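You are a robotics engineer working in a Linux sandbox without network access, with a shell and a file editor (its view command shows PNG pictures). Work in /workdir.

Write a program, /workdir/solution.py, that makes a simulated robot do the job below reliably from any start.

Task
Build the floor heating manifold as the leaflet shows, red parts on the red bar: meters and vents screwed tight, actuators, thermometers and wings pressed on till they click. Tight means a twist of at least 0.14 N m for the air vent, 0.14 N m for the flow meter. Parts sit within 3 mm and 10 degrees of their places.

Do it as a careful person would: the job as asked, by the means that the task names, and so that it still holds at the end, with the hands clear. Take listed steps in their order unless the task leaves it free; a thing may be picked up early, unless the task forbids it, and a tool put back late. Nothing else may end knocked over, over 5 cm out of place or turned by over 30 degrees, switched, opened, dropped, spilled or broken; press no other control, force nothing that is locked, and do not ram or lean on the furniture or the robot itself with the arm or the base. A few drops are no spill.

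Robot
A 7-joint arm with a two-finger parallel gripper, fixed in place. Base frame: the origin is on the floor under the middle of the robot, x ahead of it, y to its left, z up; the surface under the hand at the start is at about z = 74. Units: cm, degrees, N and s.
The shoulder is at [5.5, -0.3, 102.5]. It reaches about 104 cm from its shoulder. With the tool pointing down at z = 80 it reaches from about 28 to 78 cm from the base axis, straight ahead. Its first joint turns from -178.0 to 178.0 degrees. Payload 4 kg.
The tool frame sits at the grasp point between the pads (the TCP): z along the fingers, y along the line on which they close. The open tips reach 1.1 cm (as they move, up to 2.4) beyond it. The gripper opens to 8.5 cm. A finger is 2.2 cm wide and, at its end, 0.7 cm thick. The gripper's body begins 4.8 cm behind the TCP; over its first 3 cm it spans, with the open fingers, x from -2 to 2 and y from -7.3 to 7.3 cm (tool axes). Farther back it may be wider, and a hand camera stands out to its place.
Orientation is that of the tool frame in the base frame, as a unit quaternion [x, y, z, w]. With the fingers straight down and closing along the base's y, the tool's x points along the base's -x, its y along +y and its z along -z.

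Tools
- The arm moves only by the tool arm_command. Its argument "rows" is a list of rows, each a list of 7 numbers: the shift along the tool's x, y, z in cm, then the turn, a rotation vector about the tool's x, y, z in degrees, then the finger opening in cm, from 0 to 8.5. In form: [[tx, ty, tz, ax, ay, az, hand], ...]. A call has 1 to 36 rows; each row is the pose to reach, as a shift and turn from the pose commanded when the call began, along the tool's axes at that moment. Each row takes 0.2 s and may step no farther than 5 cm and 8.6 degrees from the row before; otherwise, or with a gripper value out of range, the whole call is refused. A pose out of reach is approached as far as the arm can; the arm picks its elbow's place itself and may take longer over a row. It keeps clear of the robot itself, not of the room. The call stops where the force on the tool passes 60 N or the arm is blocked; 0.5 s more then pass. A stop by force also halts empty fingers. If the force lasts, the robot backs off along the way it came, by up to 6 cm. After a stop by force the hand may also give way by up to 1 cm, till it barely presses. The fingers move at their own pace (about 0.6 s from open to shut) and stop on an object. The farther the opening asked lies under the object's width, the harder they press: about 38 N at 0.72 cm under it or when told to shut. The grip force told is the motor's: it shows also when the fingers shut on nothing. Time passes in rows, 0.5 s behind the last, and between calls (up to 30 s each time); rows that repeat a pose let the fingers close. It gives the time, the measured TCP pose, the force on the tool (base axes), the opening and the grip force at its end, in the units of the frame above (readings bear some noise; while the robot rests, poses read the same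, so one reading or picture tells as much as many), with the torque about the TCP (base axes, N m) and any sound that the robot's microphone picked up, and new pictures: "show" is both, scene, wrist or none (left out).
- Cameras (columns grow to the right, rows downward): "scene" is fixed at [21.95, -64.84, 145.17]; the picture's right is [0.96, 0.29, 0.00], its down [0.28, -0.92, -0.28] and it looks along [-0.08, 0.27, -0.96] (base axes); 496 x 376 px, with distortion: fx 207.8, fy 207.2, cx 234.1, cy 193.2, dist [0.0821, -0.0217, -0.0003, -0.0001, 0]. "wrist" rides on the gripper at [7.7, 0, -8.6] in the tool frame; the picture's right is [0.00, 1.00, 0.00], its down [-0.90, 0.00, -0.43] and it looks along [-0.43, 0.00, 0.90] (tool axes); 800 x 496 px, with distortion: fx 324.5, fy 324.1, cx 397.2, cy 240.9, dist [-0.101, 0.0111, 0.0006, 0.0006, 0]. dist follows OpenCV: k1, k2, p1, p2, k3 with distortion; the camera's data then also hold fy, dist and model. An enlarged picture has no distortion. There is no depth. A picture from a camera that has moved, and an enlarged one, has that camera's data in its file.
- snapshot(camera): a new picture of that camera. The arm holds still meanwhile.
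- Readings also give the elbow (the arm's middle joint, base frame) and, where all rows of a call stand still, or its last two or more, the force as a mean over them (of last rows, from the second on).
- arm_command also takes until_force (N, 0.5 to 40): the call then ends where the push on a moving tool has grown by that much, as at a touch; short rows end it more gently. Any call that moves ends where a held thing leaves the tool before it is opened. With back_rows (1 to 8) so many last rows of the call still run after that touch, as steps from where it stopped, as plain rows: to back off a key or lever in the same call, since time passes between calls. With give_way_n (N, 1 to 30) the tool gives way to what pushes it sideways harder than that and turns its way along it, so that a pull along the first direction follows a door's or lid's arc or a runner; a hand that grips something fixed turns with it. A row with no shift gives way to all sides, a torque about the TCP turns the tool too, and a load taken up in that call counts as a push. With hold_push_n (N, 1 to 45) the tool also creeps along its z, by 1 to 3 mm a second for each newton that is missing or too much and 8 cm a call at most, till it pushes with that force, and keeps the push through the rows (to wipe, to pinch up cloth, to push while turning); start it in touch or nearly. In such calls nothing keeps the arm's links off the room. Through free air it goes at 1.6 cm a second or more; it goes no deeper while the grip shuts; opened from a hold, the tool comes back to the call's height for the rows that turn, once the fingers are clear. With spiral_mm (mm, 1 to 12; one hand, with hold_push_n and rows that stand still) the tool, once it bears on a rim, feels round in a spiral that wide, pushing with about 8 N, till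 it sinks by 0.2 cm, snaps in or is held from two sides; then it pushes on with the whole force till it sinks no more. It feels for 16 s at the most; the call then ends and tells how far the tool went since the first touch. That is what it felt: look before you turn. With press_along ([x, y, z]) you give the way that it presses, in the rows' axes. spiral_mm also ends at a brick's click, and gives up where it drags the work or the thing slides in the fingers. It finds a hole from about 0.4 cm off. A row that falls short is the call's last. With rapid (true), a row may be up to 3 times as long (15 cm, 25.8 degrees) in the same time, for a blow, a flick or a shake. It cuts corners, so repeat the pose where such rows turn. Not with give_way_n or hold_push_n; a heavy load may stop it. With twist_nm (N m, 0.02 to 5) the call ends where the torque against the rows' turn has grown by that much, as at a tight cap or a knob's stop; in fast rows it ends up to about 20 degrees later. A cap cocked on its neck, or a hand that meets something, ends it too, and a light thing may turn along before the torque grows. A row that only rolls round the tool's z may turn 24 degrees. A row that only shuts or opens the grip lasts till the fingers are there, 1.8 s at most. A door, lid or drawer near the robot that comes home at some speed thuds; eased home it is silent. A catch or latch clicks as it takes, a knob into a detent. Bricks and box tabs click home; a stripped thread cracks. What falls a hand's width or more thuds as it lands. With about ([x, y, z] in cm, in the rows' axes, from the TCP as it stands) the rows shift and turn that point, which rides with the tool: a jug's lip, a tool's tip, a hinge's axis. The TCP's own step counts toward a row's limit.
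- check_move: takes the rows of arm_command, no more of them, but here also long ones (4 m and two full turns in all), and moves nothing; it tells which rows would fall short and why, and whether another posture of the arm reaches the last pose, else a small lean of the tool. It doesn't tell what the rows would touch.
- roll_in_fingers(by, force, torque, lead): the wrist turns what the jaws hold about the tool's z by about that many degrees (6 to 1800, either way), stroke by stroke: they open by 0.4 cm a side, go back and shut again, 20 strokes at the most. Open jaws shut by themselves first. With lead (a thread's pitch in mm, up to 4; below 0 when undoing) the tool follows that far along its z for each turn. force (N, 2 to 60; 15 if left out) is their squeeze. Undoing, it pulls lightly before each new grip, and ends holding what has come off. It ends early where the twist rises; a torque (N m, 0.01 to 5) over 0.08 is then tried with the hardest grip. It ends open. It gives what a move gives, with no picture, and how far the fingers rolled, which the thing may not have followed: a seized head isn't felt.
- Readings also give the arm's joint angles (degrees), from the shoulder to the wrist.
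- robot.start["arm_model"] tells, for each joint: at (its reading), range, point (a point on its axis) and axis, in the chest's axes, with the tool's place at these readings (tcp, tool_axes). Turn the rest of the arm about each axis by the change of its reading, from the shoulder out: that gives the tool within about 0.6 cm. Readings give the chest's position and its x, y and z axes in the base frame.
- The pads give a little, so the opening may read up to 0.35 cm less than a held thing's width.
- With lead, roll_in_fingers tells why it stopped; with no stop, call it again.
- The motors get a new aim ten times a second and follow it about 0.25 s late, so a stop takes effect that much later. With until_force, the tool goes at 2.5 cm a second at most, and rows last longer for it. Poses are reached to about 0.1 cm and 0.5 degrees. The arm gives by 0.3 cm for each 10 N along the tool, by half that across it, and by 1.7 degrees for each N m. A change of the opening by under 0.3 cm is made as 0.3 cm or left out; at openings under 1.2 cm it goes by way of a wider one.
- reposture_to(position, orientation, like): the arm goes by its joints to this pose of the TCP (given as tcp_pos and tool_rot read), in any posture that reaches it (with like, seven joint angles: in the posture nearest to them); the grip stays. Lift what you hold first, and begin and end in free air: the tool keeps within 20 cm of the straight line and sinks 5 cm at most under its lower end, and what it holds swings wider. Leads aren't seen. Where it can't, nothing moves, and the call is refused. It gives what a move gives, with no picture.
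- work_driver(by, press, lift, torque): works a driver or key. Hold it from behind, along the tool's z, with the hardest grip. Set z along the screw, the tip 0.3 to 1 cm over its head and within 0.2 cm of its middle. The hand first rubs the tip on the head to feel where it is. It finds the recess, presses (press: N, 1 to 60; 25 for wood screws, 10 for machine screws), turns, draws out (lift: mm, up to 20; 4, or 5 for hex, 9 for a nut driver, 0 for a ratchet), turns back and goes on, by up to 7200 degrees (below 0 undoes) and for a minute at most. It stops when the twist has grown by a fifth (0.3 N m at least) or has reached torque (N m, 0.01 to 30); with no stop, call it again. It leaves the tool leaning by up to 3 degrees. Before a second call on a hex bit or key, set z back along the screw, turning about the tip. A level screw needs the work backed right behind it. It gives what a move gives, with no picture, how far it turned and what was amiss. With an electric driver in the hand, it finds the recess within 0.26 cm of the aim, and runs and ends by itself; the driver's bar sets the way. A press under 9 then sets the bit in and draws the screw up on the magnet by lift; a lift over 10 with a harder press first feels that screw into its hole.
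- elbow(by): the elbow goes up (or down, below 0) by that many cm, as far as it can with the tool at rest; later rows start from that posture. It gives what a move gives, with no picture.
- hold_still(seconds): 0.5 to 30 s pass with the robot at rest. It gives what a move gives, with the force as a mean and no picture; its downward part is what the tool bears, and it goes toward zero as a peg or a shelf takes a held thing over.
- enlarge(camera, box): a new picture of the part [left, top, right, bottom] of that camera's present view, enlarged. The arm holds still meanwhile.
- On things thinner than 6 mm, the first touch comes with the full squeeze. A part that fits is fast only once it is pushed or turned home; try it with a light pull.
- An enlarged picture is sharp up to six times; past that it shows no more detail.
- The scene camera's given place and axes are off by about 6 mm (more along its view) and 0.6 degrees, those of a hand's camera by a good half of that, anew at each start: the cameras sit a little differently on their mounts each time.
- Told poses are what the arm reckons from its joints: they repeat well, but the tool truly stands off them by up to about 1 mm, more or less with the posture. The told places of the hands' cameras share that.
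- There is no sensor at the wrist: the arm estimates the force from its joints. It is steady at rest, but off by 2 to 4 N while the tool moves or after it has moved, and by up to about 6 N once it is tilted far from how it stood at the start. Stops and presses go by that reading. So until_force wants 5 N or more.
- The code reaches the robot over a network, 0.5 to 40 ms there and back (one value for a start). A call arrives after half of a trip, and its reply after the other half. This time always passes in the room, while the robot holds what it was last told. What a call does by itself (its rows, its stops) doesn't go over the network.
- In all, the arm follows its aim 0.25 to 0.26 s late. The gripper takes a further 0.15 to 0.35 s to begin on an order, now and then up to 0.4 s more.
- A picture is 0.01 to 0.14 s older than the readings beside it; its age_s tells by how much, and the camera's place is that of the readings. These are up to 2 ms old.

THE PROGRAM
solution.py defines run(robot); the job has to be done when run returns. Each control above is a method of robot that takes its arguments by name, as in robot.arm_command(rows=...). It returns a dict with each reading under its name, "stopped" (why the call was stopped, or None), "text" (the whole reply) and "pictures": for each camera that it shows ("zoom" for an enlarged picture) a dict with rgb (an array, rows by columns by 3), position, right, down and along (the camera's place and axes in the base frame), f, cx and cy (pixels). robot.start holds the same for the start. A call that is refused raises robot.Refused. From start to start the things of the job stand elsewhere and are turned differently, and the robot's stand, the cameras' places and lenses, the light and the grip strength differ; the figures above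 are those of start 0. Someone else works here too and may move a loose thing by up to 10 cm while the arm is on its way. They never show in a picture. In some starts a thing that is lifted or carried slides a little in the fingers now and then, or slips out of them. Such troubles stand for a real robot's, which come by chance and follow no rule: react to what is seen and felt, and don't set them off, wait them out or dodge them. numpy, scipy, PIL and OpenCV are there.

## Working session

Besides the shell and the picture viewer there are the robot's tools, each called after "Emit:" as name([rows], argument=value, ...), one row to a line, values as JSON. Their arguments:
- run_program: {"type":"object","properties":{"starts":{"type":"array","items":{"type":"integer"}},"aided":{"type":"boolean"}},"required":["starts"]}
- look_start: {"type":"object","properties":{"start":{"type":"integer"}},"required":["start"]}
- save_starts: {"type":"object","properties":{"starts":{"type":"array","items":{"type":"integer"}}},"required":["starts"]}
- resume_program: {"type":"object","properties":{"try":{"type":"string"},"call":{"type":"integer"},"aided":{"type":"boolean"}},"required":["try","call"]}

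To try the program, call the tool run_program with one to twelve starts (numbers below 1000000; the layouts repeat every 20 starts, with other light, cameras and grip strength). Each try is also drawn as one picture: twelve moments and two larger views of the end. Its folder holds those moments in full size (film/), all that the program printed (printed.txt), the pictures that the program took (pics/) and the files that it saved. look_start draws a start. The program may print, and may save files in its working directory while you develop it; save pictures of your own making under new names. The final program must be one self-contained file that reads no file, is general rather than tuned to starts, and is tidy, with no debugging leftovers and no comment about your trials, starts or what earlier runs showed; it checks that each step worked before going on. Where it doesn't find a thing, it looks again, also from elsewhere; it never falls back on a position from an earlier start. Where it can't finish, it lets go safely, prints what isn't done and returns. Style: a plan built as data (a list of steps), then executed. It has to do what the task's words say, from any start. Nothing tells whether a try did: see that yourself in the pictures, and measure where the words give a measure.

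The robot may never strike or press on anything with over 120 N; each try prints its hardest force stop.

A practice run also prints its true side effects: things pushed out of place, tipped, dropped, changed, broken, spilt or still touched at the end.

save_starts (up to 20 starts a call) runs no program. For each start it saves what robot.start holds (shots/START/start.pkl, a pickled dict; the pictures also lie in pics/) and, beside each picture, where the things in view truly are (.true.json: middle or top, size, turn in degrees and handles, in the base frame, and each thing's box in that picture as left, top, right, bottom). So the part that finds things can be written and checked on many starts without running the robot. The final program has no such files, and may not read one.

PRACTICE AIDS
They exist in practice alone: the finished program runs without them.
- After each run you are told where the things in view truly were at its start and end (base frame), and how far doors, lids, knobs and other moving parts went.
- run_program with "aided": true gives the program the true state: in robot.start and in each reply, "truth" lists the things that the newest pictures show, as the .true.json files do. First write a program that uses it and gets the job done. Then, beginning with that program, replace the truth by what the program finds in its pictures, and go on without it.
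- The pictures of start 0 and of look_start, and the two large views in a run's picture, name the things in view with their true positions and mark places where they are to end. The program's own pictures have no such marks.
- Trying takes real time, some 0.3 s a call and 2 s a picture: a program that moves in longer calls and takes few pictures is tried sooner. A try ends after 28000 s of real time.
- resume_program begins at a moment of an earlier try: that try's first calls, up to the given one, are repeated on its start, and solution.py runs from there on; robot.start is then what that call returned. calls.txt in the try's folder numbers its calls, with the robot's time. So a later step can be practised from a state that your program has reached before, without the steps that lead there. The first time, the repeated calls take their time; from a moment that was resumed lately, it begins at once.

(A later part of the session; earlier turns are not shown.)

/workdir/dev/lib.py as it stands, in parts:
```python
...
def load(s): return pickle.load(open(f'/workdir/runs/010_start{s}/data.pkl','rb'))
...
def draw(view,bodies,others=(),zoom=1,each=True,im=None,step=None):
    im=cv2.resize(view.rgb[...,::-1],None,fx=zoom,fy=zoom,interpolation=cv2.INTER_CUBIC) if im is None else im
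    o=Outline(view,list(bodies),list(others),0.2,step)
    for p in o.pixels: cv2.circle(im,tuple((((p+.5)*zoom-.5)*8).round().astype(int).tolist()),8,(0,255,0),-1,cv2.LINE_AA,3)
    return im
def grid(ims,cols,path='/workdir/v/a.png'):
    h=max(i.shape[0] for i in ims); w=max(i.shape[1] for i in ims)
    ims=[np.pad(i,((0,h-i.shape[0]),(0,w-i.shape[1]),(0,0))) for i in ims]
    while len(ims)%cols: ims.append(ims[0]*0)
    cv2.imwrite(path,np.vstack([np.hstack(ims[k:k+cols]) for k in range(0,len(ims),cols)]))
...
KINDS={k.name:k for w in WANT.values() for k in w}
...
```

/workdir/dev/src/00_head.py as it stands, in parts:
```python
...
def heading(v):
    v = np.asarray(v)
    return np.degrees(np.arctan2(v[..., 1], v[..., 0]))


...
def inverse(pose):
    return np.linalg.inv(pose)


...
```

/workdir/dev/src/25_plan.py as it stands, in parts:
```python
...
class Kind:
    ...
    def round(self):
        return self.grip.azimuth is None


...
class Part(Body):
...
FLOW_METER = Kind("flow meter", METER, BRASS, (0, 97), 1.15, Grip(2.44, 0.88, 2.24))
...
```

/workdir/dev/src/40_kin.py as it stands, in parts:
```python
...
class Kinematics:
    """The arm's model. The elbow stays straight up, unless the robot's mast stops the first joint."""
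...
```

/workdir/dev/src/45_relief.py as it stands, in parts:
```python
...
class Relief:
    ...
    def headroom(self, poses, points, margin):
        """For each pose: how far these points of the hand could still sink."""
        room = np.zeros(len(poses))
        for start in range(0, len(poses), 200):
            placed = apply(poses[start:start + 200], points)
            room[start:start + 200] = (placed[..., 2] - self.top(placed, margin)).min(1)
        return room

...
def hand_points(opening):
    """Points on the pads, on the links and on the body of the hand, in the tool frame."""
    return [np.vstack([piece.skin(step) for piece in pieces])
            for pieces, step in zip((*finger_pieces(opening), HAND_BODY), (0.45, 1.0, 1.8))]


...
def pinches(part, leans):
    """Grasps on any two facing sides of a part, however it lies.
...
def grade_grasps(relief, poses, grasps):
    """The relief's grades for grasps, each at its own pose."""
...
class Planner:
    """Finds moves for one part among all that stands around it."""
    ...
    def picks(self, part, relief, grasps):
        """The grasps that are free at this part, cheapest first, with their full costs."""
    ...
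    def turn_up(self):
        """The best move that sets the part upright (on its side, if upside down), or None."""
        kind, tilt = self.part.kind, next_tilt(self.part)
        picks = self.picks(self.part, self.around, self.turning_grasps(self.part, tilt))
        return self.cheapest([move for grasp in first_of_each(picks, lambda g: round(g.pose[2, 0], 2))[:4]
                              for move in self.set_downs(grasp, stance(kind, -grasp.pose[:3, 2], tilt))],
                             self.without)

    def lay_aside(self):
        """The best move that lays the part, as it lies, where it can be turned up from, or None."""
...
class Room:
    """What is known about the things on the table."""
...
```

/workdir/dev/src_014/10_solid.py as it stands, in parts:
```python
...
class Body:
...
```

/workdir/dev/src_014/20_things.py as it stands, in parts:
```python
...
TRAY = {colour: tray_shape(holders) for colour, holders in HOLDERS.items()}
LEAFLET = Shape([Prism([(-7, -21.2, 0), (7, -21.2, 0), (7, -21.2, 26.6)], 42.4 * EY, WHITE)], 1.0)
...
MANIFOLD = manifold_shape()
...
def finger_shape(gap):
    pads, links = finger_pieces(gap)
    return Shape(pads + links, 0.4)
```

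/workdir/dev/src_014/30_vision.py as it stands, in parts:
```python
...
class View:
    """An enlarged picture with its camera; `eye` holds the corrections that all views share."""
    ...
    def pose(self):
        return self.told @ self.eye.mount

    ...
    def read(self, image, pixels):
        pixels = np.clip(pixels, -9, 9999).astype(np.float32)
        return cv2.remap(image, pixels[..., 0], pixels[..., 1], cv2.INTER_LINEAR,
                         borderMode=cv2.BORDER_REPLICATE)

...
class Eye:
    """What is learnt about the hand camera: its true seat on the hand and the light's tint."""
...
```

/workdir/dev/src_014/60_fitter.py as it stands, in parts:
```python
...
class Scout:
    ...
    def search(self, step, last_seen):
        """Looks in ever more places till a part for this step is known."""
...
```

```bash
cd /workdir; cat dev/show.sh dev/m.py dev/ld.py; grep -n -v '^ *[0-9]* *[0-9]*   \.' runs/017_start3/log.txt | awk '$2>=300 && $2<=560' | cut -c1-230 | head -70
```

```text
#!/bin/bash
# run start from to
awk -v a=$3 -v b=$4 '$1>=a && $1<=b' /workdir/runs/$1_start$2/log.txt | grep -v REFUSED | sed -E "s/ j \[[^]]*\]//; s/stopped in row ([0-9]+): the force on.*/TOUCH/; s/\('until_force', [0-9.]+\)/low/; s/\('by'.*'lead', 1.2\)//; s/ +/ /g; s/\[ /[/g; s/ \]/]/g" | cut -c1-${5:-175}
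import sys,glob,cv2,numpy as np
# m.py cols width run:start:n ...
cols,w=int(sys.argv[1]),int(sys.argv[2]); ims=[]
for a in sys.argv[3:]:
    r,s,n=a.split(':')
    for f in sorted(glob.glob('/workdir/runs/%s_start%s/d%04d_*.jpg'%(r,s,int(n)))):
        im=cv2.imread(f); im=cv2.resize(im,(w,w*im.shape[0]//im.shape[1]),interpolation=cv2.INTER_AREA); cv2.putText(im,a,(3,14),0,0.5,(0,0,255),2); ims.append(im)
h=max(i.shape[0] for i in ims); ims=[np.pad(i,((0,h-i.shape[0]),(0,0),(0,0))) for i in ims]
while len(ims)%cols: ims.append(ims[0]*0)
cv2.imwrite('/workdir/v/a.png',np.vstack([np.hstack(ims[k:k+cols]) for k in range(0,len(ims),cols)]))
exec(open('/workdir/dev/lib.py').read())
def getp(f):
    d=pickle.load(open(f,'rb')); eye=Eye(*d['eye']); T=d['told']
    pic=dict(rgb=cv2.imdecode(d['jpg'],1),right=T[:3,0],down=T[:3,1],along=T[:3,2],position=T[:3,3],f=d['f'],cx=d['mid'][0],cy=d['mid'][1])
    d['view']=View(pic,eye,Body(finger_shape(d['gap']),d['tool']))
    r=d['room']; room=Room(r['table']); room.manifold=Body(MANIFOLD,r['manifold']); room.leaflet=Body(LEAFLET,r['leaflet']); room.trays={c:Body(TRAY[c],p) for c,p in r['trays'].items()}; room.rag=r['rag']
    room.loose=[Part(KINDS[n].shape,p,KINDS[n]) for n,p in r['loose']]; room.mounted=[Part(KINDS[n].shape,p,KINDS[n]) for n,p in r['mounted']]
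    d['R']=room; return d
304: 300  821 MANIFOLD True [0.94, 0.94] moved [ 0.03 -0.03  0.04] err [-0.03  0.03 -0.01] tilt 0/0 yaw -90/-90.0
305: 301  821 SEAT (array([-0.03, -0.  ,  0.09]), 0) 1 best 0.9 0.89 err [-0.04 -4.91  0.08] tilt 0/0 yaw 90/152.0
306: 301  821 DONE flow meter at 0 cm on the red bar
307: 301  821 STEP flow meter at 5 cm on the red bar
311: 307  835   TRUE [([52.5, 9.1, 84.0], 0), ([60.0, 6.5, 76.4], 97)]
312: 307  835 SURVEY [59.97  6.56 76.41] (12,) 16 [('actu', 63, -18, 0), ('ther', 51, -14, 0), ('vent', 73, -19, 90), ('inse', 58, -17, 0), ('ther', 48, 31, 0), ('ring', 71, 31, 0), ('ring', 55, 32, 0), ('mete', 60, 7, 97)]
316: 313  850   TRUE [([52.5, 9.1, 84.0], 0), ([60.0, 6.5, 76.4], 97)]
317: 313  850 SURVEY [55.45 39.5  74.71] (20,) 16 [('ther', 48, 32, 0), ('vent', 70, 48, 96), ('wing', 47, 51, 101), ('ring', 50, 45, 0), ('ring', 71, 31, 0), ('ring', 55, 32, 0)]
321: 319  869   TRUE [([52.5, 9.1, 84.0], 0), ([60.0, 6.5, 76.4], 97)]
322: 319  869 SURVEY [57.47  6.63 78.09] (20,) 16 [('actu', 63, -18, 0), ('ther', 51, -14, 0), ('vent', 73, -19, 90), ('inse', 52, -25, 0), ('inse', 58, -17, 0), ('ther', 48, 32, 0), ('ring', 71, 31, 0), ('ring', 55, 32, 0), ('met
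326: 325  884   TRUE [([52.5, 9.1, 84.0], 0), ([60.0, 6.5, 76.4], 97)]
327: 325  884 SURVEY [ 55.46 -25.51  74.71] (20,) 16 [('actu', 62, -36, 90), ('actu', 64, -28, 90), ('actu', 63, -17, 0), ('ther', 51, -14, 0), ('vent', 73, -19, 90), ('wing', 50, -31, 101), ('inse', 58, -17, 0), ('inse', 52, -25,
328: 325  884 TROUBLE in travel : the arm finds no way
332: 330  901   TRUE [([52.5, 9.1, 84.0], 0), ([60.0, 6.5, 76.4], 97)]
333: 330  901 SURVEY [71.74 51.11 74.71] (20,) 16 [('ther', 48, 32, 0), ('wing', 47, 51, 101), ('ring', 50, 45, 0), ('ring', 71, 31, 0), ('ring', 55, 32, 0), ('vent', 70, 48, 97)]
337: 336  915   TRUE [([52.5, 9.1, 84.0], 0), ([60.0, 6.5, 76.4], 97)]
338: 336  915 SURVEY [43.84 55.79 74.71] (20,) 16 [('ther', 48, 32, 0), ('ring', 55, 32, 0), ('vent', 70, 48, 97), ('wing', 47, 51, 101), ('ring', 50, 45, 0)]
342: 342  929   TRUE [([52.5, 9.1, 84.0], 0), ([60.0, 6.5, 76.4], 97)]
343: 342  929 SURVEY [39.16 27.9  74.71] (20,) 17 [('ring', 71, 31, 0), ('mete', 60, 7, 96), ('wing', 47, 51, 101), ('ther', 48, 31, 0), ('ring', 55, 31, 0), ('ring', 50, 45, 0), ('mete', 52, 11, 138)]
344: 342  929 PLAN flow meter [52.14 11.09 77.38] tilt 138 -> [54.9  35.96 79.48] tilt 138 cost 50.7 w 3.0 o 4.6 lean -32 -32
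348: 346  940 CONFIRM False [0.42, 0.5] moved [0. 0. 0.] err [-0.36  1.99 -6.62] tilt 138/0 yaw -115/152.0
349: 346  940 TROUBLE in advance : the part is not where it was
355: 354  955   TRUE [([52.5, 9.1, 84.0], 0), ([60.0, 6.5, 76.4], 97)]
356: 354  955 SURVEY [59.96  6.56 76.35] (12,) 16 [('ring', 71, 31, 0), ('actu', 63, -17, 0), ('ther', 51, -14, 0), ('vent', 73, -19, 90), ('inse', 58, -17, 0), ('ther', 48, 31, 0), ('ring', 55, 31, 0), ('mete', 60, 7, 96)]
360: 360  971   TRUE [([52.5, 9.1, 84.0], 0), ([60.0, 6.5, 76.4], 97)]
361: 360  971 SURVEY [55.47 39.51 74.71] (20,) 16 [('ther', 48, 31, 1), ('vent', 70, 48, 97), ('wing', 47, 51, 101), ('ring', 50, 45, 1), ('ring', 71, 31, 0), ('ring', 55, 32, 0)]
365: 366  991   TRUE [([52.5, 9.1, 84.0], 0), ([60.0, 6.5, 76.4], 97)]
366: 366  991 SURVEY [57.47  6.63 78.09] (20,) 16 [('actu', 63, -17, 0), ('ther', 51, -14, 0), ('vent', 73, -19, 90), ('inse', 58, -17, 0), ('inse', 52, -25, 0), ('ther', 48, 31, 1), ('ring', 71, 31, 0), ('ring', 55, 32, 0), ('met
370: 372 1004   TRUE [([52.5, 9.1, 84.0], 0), ([60.0, 6.5, 76.4], 97)]
371: 372 1004 SURVEY [ 55.46 -25.5   74.71] (20,) 16 [('actu', 63, -36, 90), ('actu', 64, -28, 90), ('actu', 63, -17, 0), ('ther', 51, -14, 0), ('vent', 73, -19, 90), ('wing', 50, -31, 101), ('inse', 55, -34, 1), ('inse', 58, -17,
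375: 377 1022 TROUBLE in travel : the arm finds no way
376: 377 1022   TRUE [([52.5, 9.1, 84.0], 0), ([60.0, 6.5, 76.4], 97)]
377: 377 1022 SURVEY [71.76 51.11 74.71] (20,) 16 [('ther', 48, 31, 1), ('wing', 47, 51, 101), ('ring', 50, 45, 1), ('ring', 71, 31, 0), ('ring', 55, 32, 0), ('vent', 70, 48, 95)]
378: 377 1022 TROUBLE in travel : the arm finds no way
381: 381 1032   TRUE [([52.5, 9.1, 84.0], 0), ([60.0, 6.5, 76.4], 97)]
382: 381 1032 SURVEY [43.86 55.8  74.71] (20,) 16 [('ther', 48, 31, 1), ('ring', 55, 32, 0), ('vent', 70, 48, 95), ('wing', 47, 51, 101), ('ring', 50, 45, 0)]
386: 387 1048   TRUE [([52.5, 9.1, 84.0], 0), ([60.0, 6.5, 76.4], 97)]
387: 387 1048 SURVEY [39.18 27.9  74.71] (20,) 17 [('ring', 71, 31, 0), ('mete', 60, 7, 97), ('wing', 47, 51, 101), ('ring', 50, 45, 0), ('ther', 48, 32, 0), ('ring', 55, 32, 0), ('mete', 55, 12, 98)]
388: 387 1048 PLAN flow meter [55.43 11.96 75.83] tilt 98 -> [57.58 35.11 76.12] tilt 98 cost 50.4 w 2.4 o 3.2 lean -14 -15
392: 391 1059 CONFIRM False [0.52, 0.51] moved [0. 0. 0.] err [-4.57  5.46 -0.57] tilt 98/97 yaw 92/-174.0
393: 391 1059 TROUBLE in advance : the part is not where it was
400: 400 1074   TRUE [([52.5, 9.1, 84.0], 0), ([60.0, 6.5, 76.4], 97)]
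401: 400 1074 SURVEY [59.97  6.54 76.44] (12,) 16 [('ring', 71, 31, 0), ('actu', 63, -17, 0), ('ther', 51, -14, 0), ('vent', 73, -19, 90), ('inse', 58, -17, 0), ('ther', 48, 32, 0), ('ring', 55, 32, 0), ('mete', 56, -4, 90)]
405: 406 1089   TRUE [([52.5, 9.1, 84.0], 0), ([60.0, 6.5, 76.4], 97)]
406: 406 1089 SURVEY [55.42 39.53 74.71] (20,) 16 [('ring', 71, 31, 0), ('ther', 48, 31, 0), ('vent', 70, 48, 90), ('wing', 47, 51, 101), ('ring', 55, 31, 0), ('ring', 50, 45, 0)]
410: 412 1104   TRUE [([52.5, 9.1, 84.0], 0), ([60.0, 6.5, 76.4], 97)]
411: 412 1104 SURVEY [57.47  6.63 78.09] (20,) 16 [('ring', 71, 31, 0), ('actu', 63, -17, 0), ('ther', 51, -14, 0), ('vent', 73, -19, 90), ('inse', 58, -17, 0), ('inse', 52, -25, 0), ('ther', 48, 31, 0), ('ring', 55, 31, 0), ('met
415: 418 1117   TRUE [([52.5, 9.1, 84.0], 0), ([60.0, 6.5, 76.4], 97)]
416: 418 1117 SURVEY [ 55.46 -25.5   74.71] (20,) 16 [('actu', 62, -36, 90), ('actu', 64, -28, 90), ('actu', 63, -17, 0), ('ther', 51, -14, 0), ('wing', 50, -31, 101), ('vent', 73, -19, 90), ('inse', 52, -25, 0), ('inse', 55, -33,
417: 418 1117 TROUBLE in travel : the arm finds no way
421: 423 1133   TRUE [([52.5, 9.1, 84.0], 0), ([60.0, 6.5, 76.4], 97)]
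422: 423 1133 SURVEY [71.71 51.14 74.71] (20,) 16 [('ring', 71, 31, 0), ('ther', 48, 31, 0), ('wing', 47, 51, 101), ('ring', 55, 31, 0), ('ring', 50, 45, 0), ('vent', 70, 48, 96)]
426: 429 1149   TRUE [([52.5, 9.1, 84.0], 0), ([60.0, 6.5, 76.4], 97)]
427: 429 1149 SURVEY [43.81 55.81 74.71] (20,) 16 [('ther', 48, 31, 0), ('ring', 55, 31, 0), ('vent', 70, 48, 96), ('wing', 47, 51, 101), ('ring', 50, 45, 0)]
431: 435 1164   TRUE [([52.5, 9.1, 84.0], 0), ([60.0, 6.5, 76.4], 97)]
432: 435 1164 SURVEY [39.14 27.91 74.71] (20,) 17 [('ring', 71, 31, 0), ('mete', 60, 7, 97), ('wing', 47, 51, 101), ('ring', 50, 45, 0), ('ther', 48, 32, 0), ('ring', 55, 32, 0), ('mete', 55, 12, 96)]
436: 441 1179   TRUE [([52.5, 9.1, 84.0], 0), ([60.0, 6.5, 76.4], 97)]
437: 441 1179 SURVEY [67.04 23.24 74.71] (20,) 16 [('vent', 70, 48, 96), ('ring', 50, 45, 0), ('ther', 48, 32, 0), ('mete', 60, 7, 97), ('ring', 71, 31, 0), ('ring', 55, 32, 0)]
441: 447 1193   TRUE [([52.5, 9.1, 84.0], 0), ([60.0, 6.5, 76.4], 97)]
442: 447 1193 SURVEY [77.34  8.92 78.09] (20,) 17 [('actu', 63, -17, 0), ('vent', 73, -19, 90), ('mete', 60, 7, 97), ('ring', 71, 31, 0), ('ring', 55, 32, 0), ('mete', 63, 10, 113)]
443: 447 1193 PLAN flow meter [62.92  9.98 76.2 ] tilt 113 -> [52.59 43.27 77.53] tilt 113 cost 52.1 w 3.0 o 4.6 lean -14 -14
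447: 451 1202 CONFIRM False [1.0, 0.56] moved [0. 0. 0.] err [ 2.92  3.48 -0.2 ] tilt 113/97 yaw 128/-174.0
448: 451 1202 TROUBLE in advance : the part is not where it was
454: 459 1218   TRUE [([52.5, 9.1, 84.0], 0), ([60.0, 6.5, 76.4], 97)]
455: 459 1218 SURVEY [59.94  6.56 76.32] (12,) 16 [('actu', 63, -17, 0), ('ther', 51, -14, 0), ('vent', 73, -19, 90), ('inse', 58, -17, 0), ('ther', 48, 32, 0), ('ring', 71, 31, 0), ('ring', 55, 32, 0), ('mete', 60, 7, 96)]
459: 465 1232   TRUE [([52.5, 9.1, 84.0], 0), ([60.0, 6.5, 76.4], 97)]
460: 465 1232 SURVEY [55.43 39.53 74.71] (20,) 16 [('ther', 48, 31, 0), ('wing', 47, 51, 101), ('vent', 70, 48, 97), ('ring', 55, 31, 0), ('ring', 50, 45, 0), ('ring', 71, 31, 0)]
464: 471 1250   TRUE [([52.5, 9.1, 84.0], 0), ([60.0, 6.5, 76.4], 97)]
465: 471 1250 SURVEY [57.47  6.63 78.09] (20,) 16 [('actu', 63, -17, 0), ('ther', 51, -14, 0), ('vent', 73, -19, 90), ('inse', 52, -25, 0), ('inse', 58, -17, 0), ('ther', 48, 31, 0), ('ring', 55, 31, 0), ('ring', 71, 31, 0), ('met
469: 477 1266   TRUE [([52.5, 9.1, 84.0], 0), ([60.0, 6.5, 76.4], 97)]
```

```bash
cd /workdir; cat dev/lib.py; ls runs/017_start3/*survey* | head -20; cat dev/t10.py; grep -n 'FORCED' runs/017_start3/log.txt
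```

```text
import os,glob,sys,time,pickle
os.environ['OMP_NUM_THREADS']=os.environ['OPENBLAS_NUM_THREADS']='1'
for _f in sorted(glob.glob('/workdir/dev/src/*.py')): exec(compile(open(_f).read(),_f,'exec'))
np.set_printoptions(precision=2,suppress=True,linewidth=200)
STARTS=[0,1,2,4,6,7,9,12,13,14,16,18]
def load(s): return pickle.load(open(f'/workdir/runs/010_start{s}/data.pkl','rb'))
def mkview(d,eye): return View(d['pic'],eye,Body(finger_shape(round(min(d.get('gap',8.5),8.5),1)),d['tool'] if 'tool' in d else make_pose(Rotation.from_quat(d['rot']).as_matrix(),d['tcp']) ))
def draw(view,bodies,others=(),zoom=1,each=True,im=None,step=None):
    im=cv2.resize(view.rgb[...,::-1],None,fx=zoom,fy=zoom,interpolation=cv2.INTER_CUBIC) if im is None else im
    o=Outline(view,list(bodies),list(others),0.2,step)
    for p in o.pixels: cv2.circle(im,tuple((((p+.5)*zoom-.5)*8).round().astype(int).tolist()),8,(0,255,0),-1,cv2.LINE_AA,3)
    return im
def grid(ims,cols,path='/workdir/v/a.png'):
    h=max(i.shape[0] for i in ims); w=max(i.shape[1] for i in ims)
    ims=[np.pad(i,((0,h-i.shape[0]),(0,w-i.shape[1]),(0,0))) for i in ims]
    while len(ims)%cols: ims.append(ims[0]*0)
    cv2.imwrite(path,np.vstack([np.hstack(ims[k:k+cols]) for k in range(0,len(ims),cols)]))
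def ortho(view,o,ex,ey,xr,yr,s=40,g=1):
    X,Y=np.meshgrid(np.arange(xr[0],xr[1],1/s),np.arange(yr[1],yr[0],-1/s))
    im=view.read(view.rgb[...,::-1].copy(),view.project(o+X[...,None]*ex+Y[...,None]*ey)); ov=im.copy()
    for a in np.arange(np.ceil(xr[0]/g)*g,xr[1],g):
        k=int(round((a-xr[0])*s)); cv2.line(ov,(k,0),(k,5000),(0,255,0),1)
        if a%1==0: cv2.putText(im,'%d'%a,(k+2,12),0,0.4,(0,0,0),1)
    for a in np.arange(np.ceil(yr[0]/g)*g,yr[1],g):
        k=int(round((yr[1]-a)*s)); cv2.line(ov,(0,k),(5000,k),(0,255,0),1)
        if a%1==0: cv2.putText(im,'%d'%a,(2,k-2),0,0.4,(0,0,0),1)
    return cv2.addWeighted(im,0.75,ov,0.25,0)
def calibrated(s):
    D=load(s); m,t,p=pickle.load(open('/workdir/dev/cal.pkl','rb'))[s]; eye=Eye(m,t)
    return D,eye,Body(MANIFOLD,p),[(d['tag'],mkview(d,eye)) for d in D['data']]
WANT={1:{FLOW_METER:3,LOCKING_RING:3,AIR_VENT:1,THERMOMETERS[RED]:1,WINGS[RED]:1},-1:{VALVE_INSERT:3,VALVE_ACTUATOR:3,AIR_VENT:1,THERMOMETERS[BLUE]:1,WINGS[BLUE]:1}}
KINDS={k.name:k for w in WANT.values() for k in w}
ALL={k:sum(w.get(k,0) for w in WANT.values()) for k in KINDS.values()}
runs/017_start3/d0151_survey.pkl
runs/017_start3/d0204_survey.pkl
runs/017_start3/d0307_survey.pkl
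runs/017_start3/d0313_survey.pkl
runs/017_start3/d0319_survey.pkl
runs/017_start3/d0325_survey.pkl
runs/017_start3/d0330_survey.pkl
runs/017_start3/d0336_survey.pkl
runs/017_start3/d0342_survey.pkl
runs/017_start3/d0354_survey.pkl
runs/017_start3/d0360_survey.pkl
runs/017_start3/d0366_survey.pkl
runs/017_start3/d0372_survey.pkl
runs/017_start3/d0377_survey.pkl
runs/017_start3/d0381_survey.pkl
runs/017_start3/d0387_survey.pkl
runs/017_start3/d0400_survey.pkl
runs/017_start3/d0406_survey.pkl
runs/017_start3/d0412_survey.pkl
runs/017_start3/d0418_survey.pkl
exec(open('/workdir/dev/lib.py').read())
big=pickle.load(open('dev/big.pkl','rb')); P=pickle.load(open('dev/parts.pkl','rb'))
def mkroom(s):
    D,eye,man,V=calibrated(s); room=Room(man.pose[2,3]); room.manifold=man; room.leaflet=Body(LEAFLET,big[s][0])
    room.trays={c:Body(TRAY[c],p) for c,p in zip((RED,BLUE),big[s][1])}; room.rag=np.array(big[s][2]).reshape(-1,3)
    room.loose=[Part(KINDS[n].shape,p,KINDS[n]) for side,n,p in P[s]]
    for b in room.trays.values(): b.pose[2,3]=room.table
    for p in room.loose: p.pose=raised(p.pose,room.table-74)
    return Kinematics(D['start']),room
if __name__=='__main__':
  for s in (STARTS if len(sys.argv)<2 else map(int,sys.argv[1:])):
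    kin,room=mkroom(s); t0=time.time(); out=[]
    for step in leaflet_steps():
        for k in range(4):
            moves=[m for p in room.loose if p.kind is step.kind and (m:=Planner(kin,room,p).next_move(step))]
            if not moves: out.append('!!NONE %s %s'%(step.kind.name,[(p.centre.round(1),round(p.tilt)) for p in room.loose if p.kind is step.kind])); break
            m=min(moves,key=lambda m:m.cost); a=m.part.pose@m.grasp.pose; b=m.goal@m.grasp.pose
            sg=lambda T:int(angle_between(T[:3,2],-UP)*np.sign(T[2,0]))
            m.part.pose=m.goal; ex=26+2*step.moves; step.moves+=1
            if m.part.tilt>5: q=m.part; q.pose=rested(q,min(rest_ups(q.kind,q.pose[2,:3]),key=lambda up: angle_between(up,q.pose[2,:3])),foot(q)).pose
            if m.goal[2,3]>room.table+5:
                room.loose.remove(m.part); room.mounted.append(m.part)
                if m.cost>5: out.append('%s M%.0f'%(step.kind.name.split()[-1][:4],m.cost))
                break
            out.append('%s %s%.0f(%d,%d)'%(step.kind.name.split()[-1][:4],'R' if m.part.tilt>5 else 'S',m.cost-(ex if m.part.tilt>5 else 20),sg(a),sg(b)))
    print(s,'%.0fs'%(time.time()-t0),' '.join(out),flush=True)
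136: 140  413 FORCED repo [57.96 40.23 83.35]
181: 182  504 FORCED lower [52.56  4.17 86.72]
```

```bash
cd /workdir; cat > dev/lds.py <<'E'
exec(open('/workdir/dev/lib.py').read())
def mkR(r):
    room=Room(r['table']); room.manifold=Body(MANIFOLD,r['manifold']); room.leaflet=Body(LEAFLET,r['leaflet']); room.trays={c:Body(TRAY[c],p) for c,p in r['trays'].items()}; room.rag=r['rag']
    room.loose=[Part(KINDS[n].shape,p,KINDS[n]) for n,p in r['loose']]; room.mounted=[Part(KINDS[n].shape,p,KINDS[n]) for n,p in r['mounted']]; return room
def gets(f):
    d=pickle.load(open(f,'rb')); V=[]
    for v in d['views']:
        T=v['told']; pic=dict(rgb=cv2.imdecode(v['jpg'],1),right=T[:3,0],down=T[:3,1],along=T[:3,2],position=T[:3,3],f=v['f'],cx=v['mid'][0],cy=v['mid'][1])
        V.append(View(pic,Eye(*v['eye']),Body(finger_shape(v['gap']),v['tool'])))
    return d,V,mkR(d['room']),mkR(d['after'])
KIN=Kinematics(load(0)['start'])
E
cat > dev/t30.py <<'E'
exec(open('/workdir/dev/lds.py').read())
d,V,r0,room=gets('runs/017_start3/d0307_survey.pkl')
p=[p for p in room.loose if p.kind is FLOW_METER][0]
print(inverse(room.manifold.pose)@p.pose)
grid([draw(v,[p]) for v in V],2)
P=Planner(KIN,room,p)
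print(P.turn_up(), P.lay_aside(), len(P.spots))
for leans in ([(0,0),(12,0),(24,0)],[*product((15, 32), range(45, 360, 45)), (36, 0)]):
    g=pinches(p,leans); poses=p.pose@np.array([x.pose for x in g]); gr=grade_grasps(P.around,poses,g); print(len(g),np.bincount(gr), len(P.picks(p,P.around,g)))
g=pinches(p,[(0,0)])
for x in g[::4][:60]:
    T=p.pose@x.pose; pads,links,body=hand_points(x.opening)
    print(x.width,(inverse(room.manifold.pose)@T)[:3,3],round(heading((inverse(room.manifold.pose)@T)[:3,1])),[round(P.around.headroom(T[None],q,0.125)[0],2) for q in (pads,links,body)])
E
python dev/t30.py
```

```text
[[ 0.04 -0.11 -0.99  0.6 ]
 [-0.94 -0.33 -0.    2.49]
 [-0.33  0.94 -0.11  2.7 ]
 [ 0.    0.    0.    1.  ]]
None None 5
3208 [3208] 0
15204 [15204] 0
5.4 [-2.97  4.07  3.89] -174 [np.float64(-5.5), np.float64(-1.6), np.float64(-1.16)]
5.4 [-2.97  4.07  3.74] -174 [np.float64(-5.65), np.float64(-1.75), np.float64(-1.31)]
5.4 [-2.97  4.07  3.59] -174 [np.float64(-5.8), np.float64(-1.9), np.float64(-1.46)]
5.4 [-2.97  4.07  3.44] -174 [np.float64(-5.95), np.float64(-2.05), np.float64(-1.61)]
5.4 [-2.97  4.07  3.29] -174 [np.float64(-6.1), np.float64(-2.2), np.float64(-1.76)]
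6.2 [-2.55  3.67  4.01] -174 [np.float64(-5.08), np.float64(-1.16), np.float64(-1.04)]
6.2 [-2.55  3.67  3.86] -174 [np.float64(-5.23), np.float64(-1.31), np.float64(-1.19)]
6.2 [-2.55  3.67  3.71] -174 [np.float64(-5.38), np.float64(-1.46), np.float64(-1.34)]
6.2 [-2.55  3.67  3.56] -174 [np.float64(-5.53), np.float64(-1.61), np.float64(-1.49)]
6.2 [-2.55  3.67  3.41] -174 [np.float64(-5.68), np.float64(-1.76), np.float64(-1.64)]
6.2 [-2.51  3.22  4.01] -174 [np.float64(-5.08), np.float64(-1.16), np.float64(-1.04)]
6.2 [-2.51  3.22  3.86] -174 [np.float64(-5.23), np.float64(-1.31), np.float64(-1.19)]
6.2 [-2.51  3.22  3.71] -174 [np.float64(-5.38), np.float64(-1.46), np.float64(-1.34)]
6.2 [-2.51  3.22  3.56] -174 [np.float64(-5.53), np.float64(-1.61), np.float64(-1.49)]
6.2 [-2.51  3.22  3.41] -174 [np.float64(-5.68), np.float64(-1.76), np.float64(-1.64)]
6.2 [-2.45  2.77  4.01] -174 [np.float64(-4.15), np.float64(-1.16), np.float64(-1.04)]
6.2 [-2.45  2.77  3.86] -174 [np.float64(-4.3), np.float64(-1.31), np.float64(-1.19)]
6.2 [-2.45  2.77  3.71] -174 [np.float64(-4.45), np.float64(-1.46), np.float64(-1.34)]
6.2 [-2.45  2.77  3.56] -174 [np.float64(-4.6), np.float64(-1.61), np.float64(-1.49)]
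6.2 [-2.45  2.77  3.41] -174 [np.float64(-4.75), np.float64(-1.76), np.float64(-1.64)]
6.2 [-2.4   2.33  4.01] -174 [np.float64(-4.15), np.float64(-1.06), np.float64(-1.04)]
6.2 [-2.4   2.33  3.86] -174 [np.float64(-4.3), np.float64(-1.21), np.float64(-1.19)]
6.2 [-2.4   2.33  3.71] -174 [np.float64(-4.45), np.float64(-1.36), np.float64(-1.34)]
6.2 [-2.4   2.33  3.56] -174 [np.float64(-4.6), np.float64(-1.51), np.float64(-1.49)]
6.2 [-2.4   2.33  3.41] -174 [np.float64(-4.75), np.float64(-1.66), np.float64(-1.64)]
6.2 [-2.35  1.88  4.01] -174 [np.float64(-3.99), np.float64(-0.64), np.float64(-1.04)]
6.2 [-2.35  1.88  3.86] -174 [np.float64(-4.14), np.float64(-0.79), np.float64(-1.19)]
6.2 [-2.35  1.88  3.71] -174 [np.float64(-4.29), np.float64(-0.94), np.float64(-1.34)]
6.2 [-2.35  1.88  3.56] -174 [np.float64(-4.44), np.float64(-1.09), np.float64(-1.49)]
6.2 [-2.35  1.88  3.41] -174 [np.float64(-4.59), np.float64(-1.24), np.float64(-1.64)]
6.2 [-2.31  1.43  3.71] -174 [np.float64(0.94), np.float64(-0.45), np.float64(-1.16)]
6.2 [-2.31  1.43  3.56] -174 [np.float64(0.79), np.float64(-0.6), np.float64(-1.31)]
6.2 [-2.31  1.43  3.41] -174 [np.float64(0.64), np.float64(-0.75), np.float64(-1.46)]
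6.2 [-2.31  1.43  3.26] -174 [np.float64(0.49), np.float64(-0.9), np.float64(-1.61)]
6.2 [-2.31  1.43  3.11] -174 [np.float64(0.34), np.float64(-1.05), np.float64(-1.76)]
6.2 [-2.32  3.52  3.56] 174 [np.float64(-5.56), np.float64(-1.63), np.float64(-1.49)]
6.2 [-2.32  3.52  3.41] 174 [np.float64(-5.71), np.float64(-1.78), np.float64(-1.64)]
6.2 [-2.32  3.52  3.26] 174 [np.float64(-5.86), np.float64(-1.93), np.float64(-1.79)]
6.2 [-2.32  3.52  3.11] 174 [np.float64(-6.01), np.float64(-2.08), np.float64(-1.94)]
6.2 [-2.32  3.52  2.96] 174 [np.float64(-6.16), np.float64(-2.23), np.float64(-2.09)]
6.2 [-2.36  3.08  4.01] 174 [np.float64(-5.08), np.float64(-1.21), np.float64(-0.86)]
6.2 [-2.36  3.08  3.86] 174 [np.float64(-5.23), np.float64(-1.36), np.float64(-1.01)]
6.2 [-2.36  3.08  3.71] 174 [np.float64(-5.38), np.float64(-1.51), np.float64(-1.16)]
6.2 [-2.36  3.08  3.56] 174 [np.float64(-5.53), np.float64(-1.66), np.float64(-1.31)]
6.2 [-2.36  3.08  3.41] 174 [np.float64(-5.68), np.float64(-1.81), np.float64(-1.46)]
6.2 [-2.41  2.63  4.16] 174 [np.float64(-4.89), np.float64(-1.0), np.float64(-0.89)]
6.2 [-2.41  2.63  4.01] 174 [np.float64(-5.04), np.float64(-1.15), np.float64(-1.04)]
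6.2 [-2.41  2.63  3.86] 174 [np.float64(-5.19), np.float64(-1.3), np.float64(-1.19)]
6.2 [-2.41  2.63  3.71] 174 [np.float64(-5.34), np.float64(-1.45), np.float64(-1.34)]
6.2 [-2.41  2.63  3.56] 174 [np.float64(-5.49), np.float64(-1.6), np.float64(-1.49)]
6.2 [-2.45  2.18  4.16] 174 [np.float64(-4.03), np.float64(-0.9), np.float64(-0.89)]
6.2 [-2.45  2.18  4.01] 174 [np.float64(-4.18), np.float64(-1.05), np.float64(-1.04)]
6.2 [-2.45  2.18  3.86] 174 [np.float64(-4.33), np.float64(-1.2), np.float64(-1.19)]
6.2 [-2.45  2.18  3.71] 174 [np.float64(-4.48), np.float64(-1.35), np.float64(-1.34)]
6.2 [-2.45  2.18  3.56] 174 [np.float64(-4.63), np.float64(-1.5), np.float64(-1.49)]
6.2 [-2.5   1.73  4.16] 174 [np.float64(-3.7), np.float64(-0.48), np.float64(-0.89)]
6.2 [-2.49  1.73  4.01] 174 [np.float64(-3.85), np.float64(-0.63), np.float64(-1.04)]
6.2 [-2.49  1.73  3.86] 174 [np.float64(-4.0), np.float64(-0.78), np.float64(-1.19)]
6.2 [-2.49  1.73  3.71] 174 [np.float64(-4.15), np.float64(-0.93), np.float64(-1.34)]
6.2 [-2.49  1.73  3.56] 174 [np.float64(-4.3), np.float64(-1.08), np.float64(-1.49)]
```

View /workdir/v/a.png

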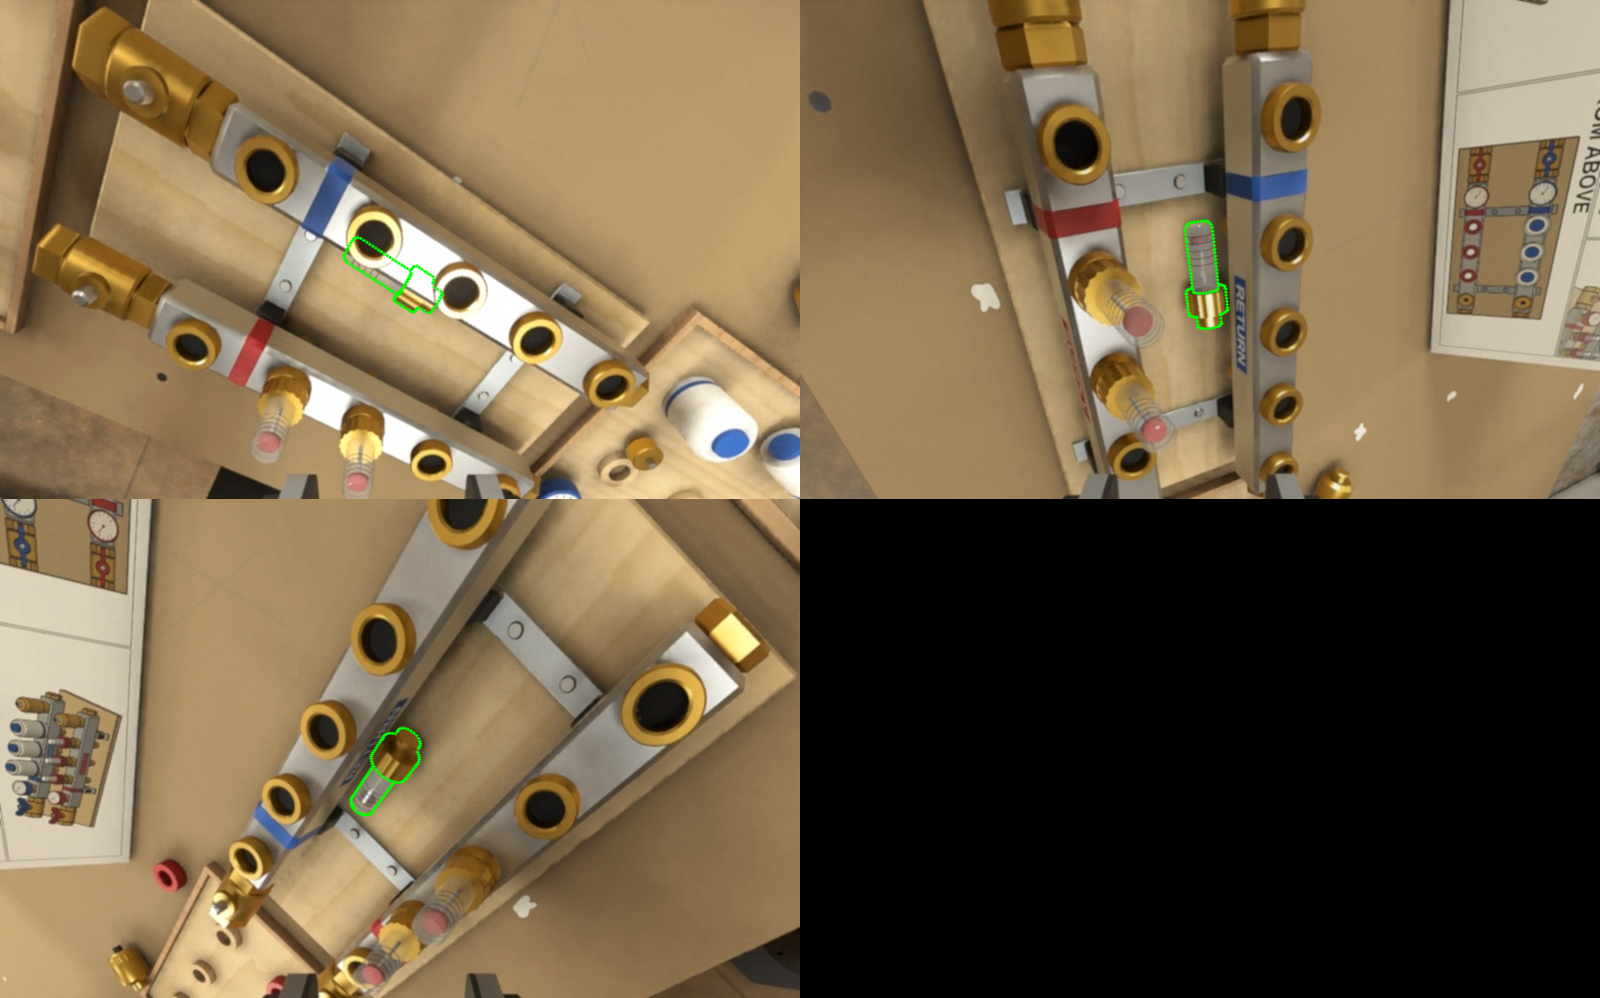

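```bash
cd /workdir; ls runs | sed 's/_.*//' | uniq -c | tr '\n' ' '; echo; for f in runs/01[3-7]_start*/log.txt; do awk -v f=$f '/FORCED/{fo=$1} /NOTE/{t=$2} /slipped out/{ if ($1-fo>3) print f, $1, "t", $2-t, prev } /  \. /{prev=$0}' $f; done | cut -c1-260; python - <<'E'
import re,glob,numpy as np
H=[]
for f in sorted(glob.glob('/workdir/runs/017_start*/log.txt')):
    L=open(f).read().split('\n'); cur=None
    for l in L:
        if ' NOTE ' in l: cur=[]
        elif cur is not None and ('LOAD' in l or 'TROUBLE' in l):
            if 'LOAD' in l and cur: H.append((max(c[1] for c in cur),cur[-1][1],[c[1] for c in cur if c[0]=='arm_'][:2],sum(c[0]=='repo' for c in cur),f[-14:-8],l[:5]))
            cur=None
        elif cur is not None and '  . ' in l:
            m=re.search(r'\. (\w+).*?\[([-\d.]+), ([-\d.]+), ([-\d.]+)\]',l); cur.append((m[1],float(m[4])))
h=np.array([x[0] for x in H]); print(len(H),np.percentile(h,[10,50,75,90,97,100]))
s=np.array([x[2][-1] for x in H]); print('start height',np.percentile(s,[10,25,50,75,90,97,100]))
print(np.bincount([x[3] for x in H]))
E
grep -h REFUSED runs/017_start*/log.txt | cut -c19-150 | sed -E 's/[-0-9.]+/N/g' | sort | uniq -c
```

```text
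      1 002       1 003       1 004       1 005       1 006       1 007       1 008       2 009      12 010       1 011       1 012       3 013       8 014       2 015       2 016      12 017 
runs/014_start6/log.txt 440 t 1104  440 1104   . arm_ [13.04, 59.34, 80.3] F [0.8, -2.1, -3.5] Tz 0.47 g 0.0 j [   2   40   90 -129]
runs/014_start6/log.txt 557 t 1318  557 1318   . arm_ [40.08, 25.42, 90.82] F [1.0, 0.6, 0.2] Tz -0.02 g 0.0 j [-1  1 53  6]
runs/017_start12/log.txt 242 t 1  242  700   . arm_ [70.81, 39.52, 78.94] F [2.2, -0.9, -0.4] Tz -0.12 g 0.0 j [-1  2 62 -4] stopped in row 1: the held thing left the tool; the commanded pose is 
runs/017_start12/log.txt 724 t 11  724 1833   . repo [68.27, -30.39, 99.85] F [-0.6, 0.0, 1.5] Tz 0.18 g 0.0 j [-1 44 71 -2] heard: thud stopped: the held thing left the tool; the commanded pose is now the m
runs/017_start19/log.txt 305 t 1  305  837   . arm_ [34.33, -35.44, 80.85] F [0.5, 0.3, 1.7] Tz 0.08 g 0.0 j [ 2 20 42 -4] stopped in row 1: the held thing left the tool; the commanded pose is 
runs/017_start19/log.txt 329 t 14  329  880   . arm_ ('until_force', 6.0) [60.5, -4.32, 79.99] F [-0.2, 1.2, 0.5] Tz 0.17 g 0.0 j [  1 -20  49 -90] stopped in row 1: the held thing left the tool; the commanded pose is 
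runs/017_start3/log.txt 1096 t 1 1096 2881   . arm_ [56.89, 12.02, 80.08] F [0.0, 0.3, 0.6] Tz -0.09 g 0.0 j [ -3   2  71 165] stopped in row 1: the held thing left the tool; the commanded pose is 
runs/017_start4/log.txt 622 t 5  622 1663   . repo [15.11, -60.49, 90.61] F [1.5, -1.3, 1.3] Tz 0.14 g 1.87 j [  3 -45  49 -77] heard: thud stopped: the held thing left the tool; the commanded pose is now the m
runs/017_start4/log.txt 640 t 2  640 1704   . arm_ [13.93, -60.79, 88.33] F [-0.5, -3.1, 2.8] Tz 0.44 g 1.56 j [  2 -47  64 -66] stopped in row 4: the held thing left the tool; the commanded pose is 
runs/017_start4/log.txt 704 t 2  704 1830   . arm_ [22.84, -70.17, 85.63] F [0.0, -1.9, 0.2] Tz 0.24 g 3.12 j [ 2 -3 61  6] stopped in row 3: the held thing left the tool; the commanded pose is 
runs/017_start4/log.txt 951 t 14  951 2257   . repo [63.03, -17.86, 91.43] F [0.8, 0.1, -0.1] Tz 0.04 g 0.83 j [  0  42  96 -98] heard: thud stopped: the held thing left the tool; the commanded pose is now the m
363 [ 84.79    91.47    96.      97.824   99.4142 104.37  ]
start height [84.586  85.105  87.1    89.96   92.66   94.0314 94.83  ]
[  0 328   3  32]
      5 reposture_to it found no way there; nothing moved {'position': array([  N, N,  N]), 'orientation': array([ N,  N, N,
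      2 reposture_to it found no way there; nothing moved {'position': array([ N , N,  N]), 'orientation': array([ N,  N,  N,
      8 reposture_to it found no way there; nothing moved {'position': array([ N , N, N]), 'orientation': array([ N, N,  N,
      1 reposture_to it found no way there; nothing moved {'position': array([ N,  N , N]), 'orientation': array([ N, N,  N,
      1 reposture_to it found no way there; nothing moved {'position': array([ N,  N, N]), 'orientation': array([ N, N,  N,
      8 reposture_to it found no way there; nothing moved {'position': array([ N, N , N]), 'orientation': array([N,  N, N,
      4 reposture_to it found no way there; nothing moved {'position': array([ N, N,  N]), 'orientation': array([ N,  N,  N,
      3 reposture_to it found no way there; nothing moved {'position': array([ N, N,  N]), 'orientation': array([ N,  N, N,
      3 reposture_to it found no way there; nothing moved {'position': array([ N, N,  N]), 'orientation': array([N,  N,  N,
      4 reposture_to it found no way there; nothing moved {'position': array([ N, N,  N]), 'orientation': array([N,  N, N,
      5 reposture_to it found no way there; nothing moved {'position': array([ N, N, N ]), 'orientation': array([ N , N,  N,
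      5 reposture_to it found no way there; nothing moved {'position': array([ N, N, N]), 'orientation': array([ N,  N , N ,
      4 reposture_to it found no way there; nothing moved {'position': array([ N, N, N]), 'orientation': array([ N, N,  N,
      8 reposture_to it found no way there; nothing moved {'position': array([ N, N, N]), 'orientation': array([N,  N, N,
      3 reposture_to it found no way there; nothing moved {'position': array([N, N , N ]), 'orientation': array([ N, N,  N,  N
      3 reposture_to it found no way there; nothing moved {'position': array([N, N, N]), 'orientation': array([ N,  N, N,  N
      2 reposture_to it found no way there; nothing moved {'position': array([N, N, N]), 'orientation': array([ N, N,  N,  N
      2 reposture_to it found no way there; nothing moved {'position': array([N, N, N]), 'orientation': array([N ,  N,  N ,  N
```

```bash
cd /workdir; for f in runs/017_start{12,7,1,4}/log.txt; do echo $f; grep -B1 REFUSED $f | grep -v '^--' | sed -E "s/reposture_to it found no way there; nothing moved//; s/array//g; s/'orientation': \([^)]*\),//; s/ +/ /g" | cut -c1-170 | head -22; done
```

```text
runs/017_start12/log.txt
 664 1726 . arm_ [65.05, -26.2, 88.49] F [1.1, -0.8, -1.5] Tz -0.09 g 3.87 j [ 0 -32 98 -64]
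 664 1726 REFUSED {'position': ([ 61.6, -28.8, 87.5]), 'like': ([-49.2, 69.5, 0. , 43. , -48.7, 95.1, 122.1])}
 665 1727 . arm_ [65.08, -26.26, 92.45] F [3.0, -2.3, -2.3] Tz -0.02 g 3.87 j [ 0 -32 103 -68]
 665 1727 REFUSED {'position': ([ 61.6, -28.8, 91.5]), 'like': ([-49.2, 66.7, 0. , 41.8, -49. , 97.7, 119. ])}
 721 1825 . arm_ [72.04, -29.67, 87.74] F [1.0, -0.6, 0.9] Tz 0.19 g 4.0 j [ -2 51 46 -90]
 721 1825 REFUSED {'position': ([ 62.7, -28.5, 89.7]), 'like': ([-6. , 63. , 0. , 49.4, 46.9, 88.3, 61.9])}
 722 1827 . arm_ [72.06, -29.68, 91.7] F [1.1, -0.4, -0.5] Tz -0.04 g 4.0 j [ -3 49 49 -86]
 722 1827 REFUSED {'position': ([ 62.7, -28.5, 93.7]), 'like': ([-6. , 60.5, 0. , 47.2, 46.9, 91.5, 65.2])}
runs/017_start7/log.txt
runs/017_start1/log.txt
 214 551 . arm_ [47.75, 38.99, 84.64] F [2.2, -2.1, -2.1] Tz -0.14 g 2.53 j [-2 46 59 60]
 214 551 REFUSED {'position': ([49.3, 39.6, 84.2]), 'like': ([ 67.2, 67.3, 0. , 59.9, 52.8, 88.2, -132.9])}
 831 2058 . repo [39.29, -15.77, 103.03] F [4.2, -2.4, -0.7] Tz -0.41 g 5.04 j [ 0 19 83 10]
 832 2058 REFUSED {'position': ([ 23.8, -21.4, 103.5]), 'like': ([ -69.2, -13.4, 0. , 124. , -19.9, 58. , -118.2])}
 832 2058 REFUSED {'position': ([ 23.8, -21.4, 103.5]), 'like': ([ -69.2, -13.4, 0. , 124. , -19.9, 58. , -118.2])}
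 832 2058 REFUSED {'position': ([ 23.8, -21.4, 103.5]), 'like': ([ -69.2, -13.4, 0. , 124. , -19.9, 58. , -118.2])}
 833 2061 . repo [32.03, -18.29, 107.39] F [1.5, -2.6, -0.6] Tz -0.14 g 5.04 j [ 5 6 75 -32]
 833 2061 REFUSED {'position': ([ 27.3, -19.4, 107.2]), 'like': ([-49.5, -11.7, 0. , 113.5, -7. , 66.5, -75.3])}
 833 2061 REFUSED {'position': ([ 23.8, -21.4, 103.5]), 'like': ([ -69.2, -13.4, 0. , 124. , -19.9, 58. , -118.2])}
 833 2061 REFUSED {'position': ([ 27.1, -17.7, 114.4]), 'like': ([-39.6, -22.7, 3.2, 110.1, -2.6, 69.3, -61.1])}
 833 2061 REFUSED {'position': ([ 23.8, -21.4, 103.5]), 'like': ([ -69.2, -13.4, 0. , 124. , -19.9, 58. , -118.2])}
 833 2061 REFUSED {'position': ([ 25.1, -16. , 119.2]), 'like': ([-39.6, -33.1, 3.2, 110.1, -2.6, 69.3, -61.1])}
 833 2061 REFUSED {'position': ([ 22.6, -21.6, 103.1]), 'like': ([-77. , -11.7, 0. , 124.2, -24.3, 61.4, -59.9])}
 833 2061 REFUSED {'position': ([ 22.6, -21.6, 103.1]), 'like': ([-77. , -11.7, 0. , 124.2, -24.3, 61.4, -59.9])}
 833 2061 REFUSED {'position': ([ 22.6, -21.6, 103.1]), 'like': ([-77. , -11.7, 0. , 124.2, -24.3, 61.4, -59.9])}
 833 2061 REFUSED {'position': ([ 27.5, -18.7, 109.7]), 'like': ([-42.2, -13.5, 3.2, 110.2, -4.1, 70.4, -41.7])}
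 833 2061 REFUSED {'position': ([ 22.6, -21.6, 103.1]), 'like': ([-77. , -11.7, 0. , 124.2, -24.3, 61.4, -59.9])}
 833 2061 REFUSED {'position': ([ 26.4, -17.7, 113.9]), 'like': ([-42.2, -22.1, 3.2, 110.2, -4.1, 70.4, -41.7])}
 833 2061 REFUSED {'position': ([ 22.6, -21.6, 103.8]), 'like': ([-77. , -12.1, 0. , 123.1, -23.9, 62.7, -60.6])}
 833 2061 REFUSED {'position': ([ 24.6, -16.1, 118.6]), 'like': ([-42.2, -32.5, 3.2, 110.2, -4.1, 70.4, -41.7])}
 976 2317 . arm_ [42.09, -41.14, 87.18] F [2.6, 0.0, -2.0] Tz -0.27 g 5.39 j [ 1 -74 37 -55]
 976 2317 REFUSED {'position': ([ 42. , -41.8, 86.4]), 'like': ([-78.1, 53.6, 0. , 91. , -65.5, 70.4, 142.4])}
runs/017_start4/log.txt
 658 1744 . arm_ [10.14, -64.89, 92.62] F [0.7, -1.3, 0.6] Tz -0.01 g 3.95 j [ -4 16 38 151]
 658 1744 REFUSED {'position': ([ 26.4, -62.5, 92.1]), 'like': ([ -48.2, 70.6, 0. , 40.5, 60. , 96.6, -117. ])}
 810 2025 . arm_ [6.31, -65.83, 84.76] F [0.9, -3.7, 1.4] Tz -0.4 g 4.0 j [ 5 40 82 -114]
 810 2025 REFUSED {'position': ([ 5.9, -65.7, 85.9]), 'like': ([-71.2, 64.9, 0. , 48.6, 44.2, 81.9, 64.7])}
 811 2026 . arm_ [6.3, -65.91, 87.84] F [0.0, -1.7, 1.3] Tz -0.09 g 4.0 j [ 3 40 85 -112]
 811 2026 REFUSED {'position': ([ 5.9, -65.7, 88.9]), 'like': ([-71.2, 62.8, 0. , 47.4, 43.9, 84.3, 67. ])}
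 812 2027 . arm_ [6.39, -65.84, 91.77] F [1.3, -1.7, 0.5] Tz -0.22 g 4.0 j [ 4 40 88 -109]
 812 2027 REFUSED {'position': ([ 5.9, -65.7, 92.9]), 'like': ([-71.2, 60.5, 0. , 44.9, 43.7, 87.7, 70.3])}
 947 2246 . arm_ [67.8, -11.78, 86.97] F [0.3, -0.9, 3.2] Tz -0.03 g 5.41 j [ 2 39 95 61]
 947 2246 REFUSED {'position': ([ 60.9, -19.1, 86.6]), 'like': ([ 2.3, 68.7, 0. , 46.5, 44.5, 98.8, -129.3])}
 948 2247 . arm_ [67.78, -11.79, 90.9] F [1.5, 1.3, 1.3] Tz -0.01 g 5.41 j [ 3 39 99 64]
 948 2247 REFUSED {'position': ([ 60.9, -19.1, 90.6]), 'like': ([ 2.3, 65.7, 0. , 45.6, 45. , 101.5, -126.5])}
```

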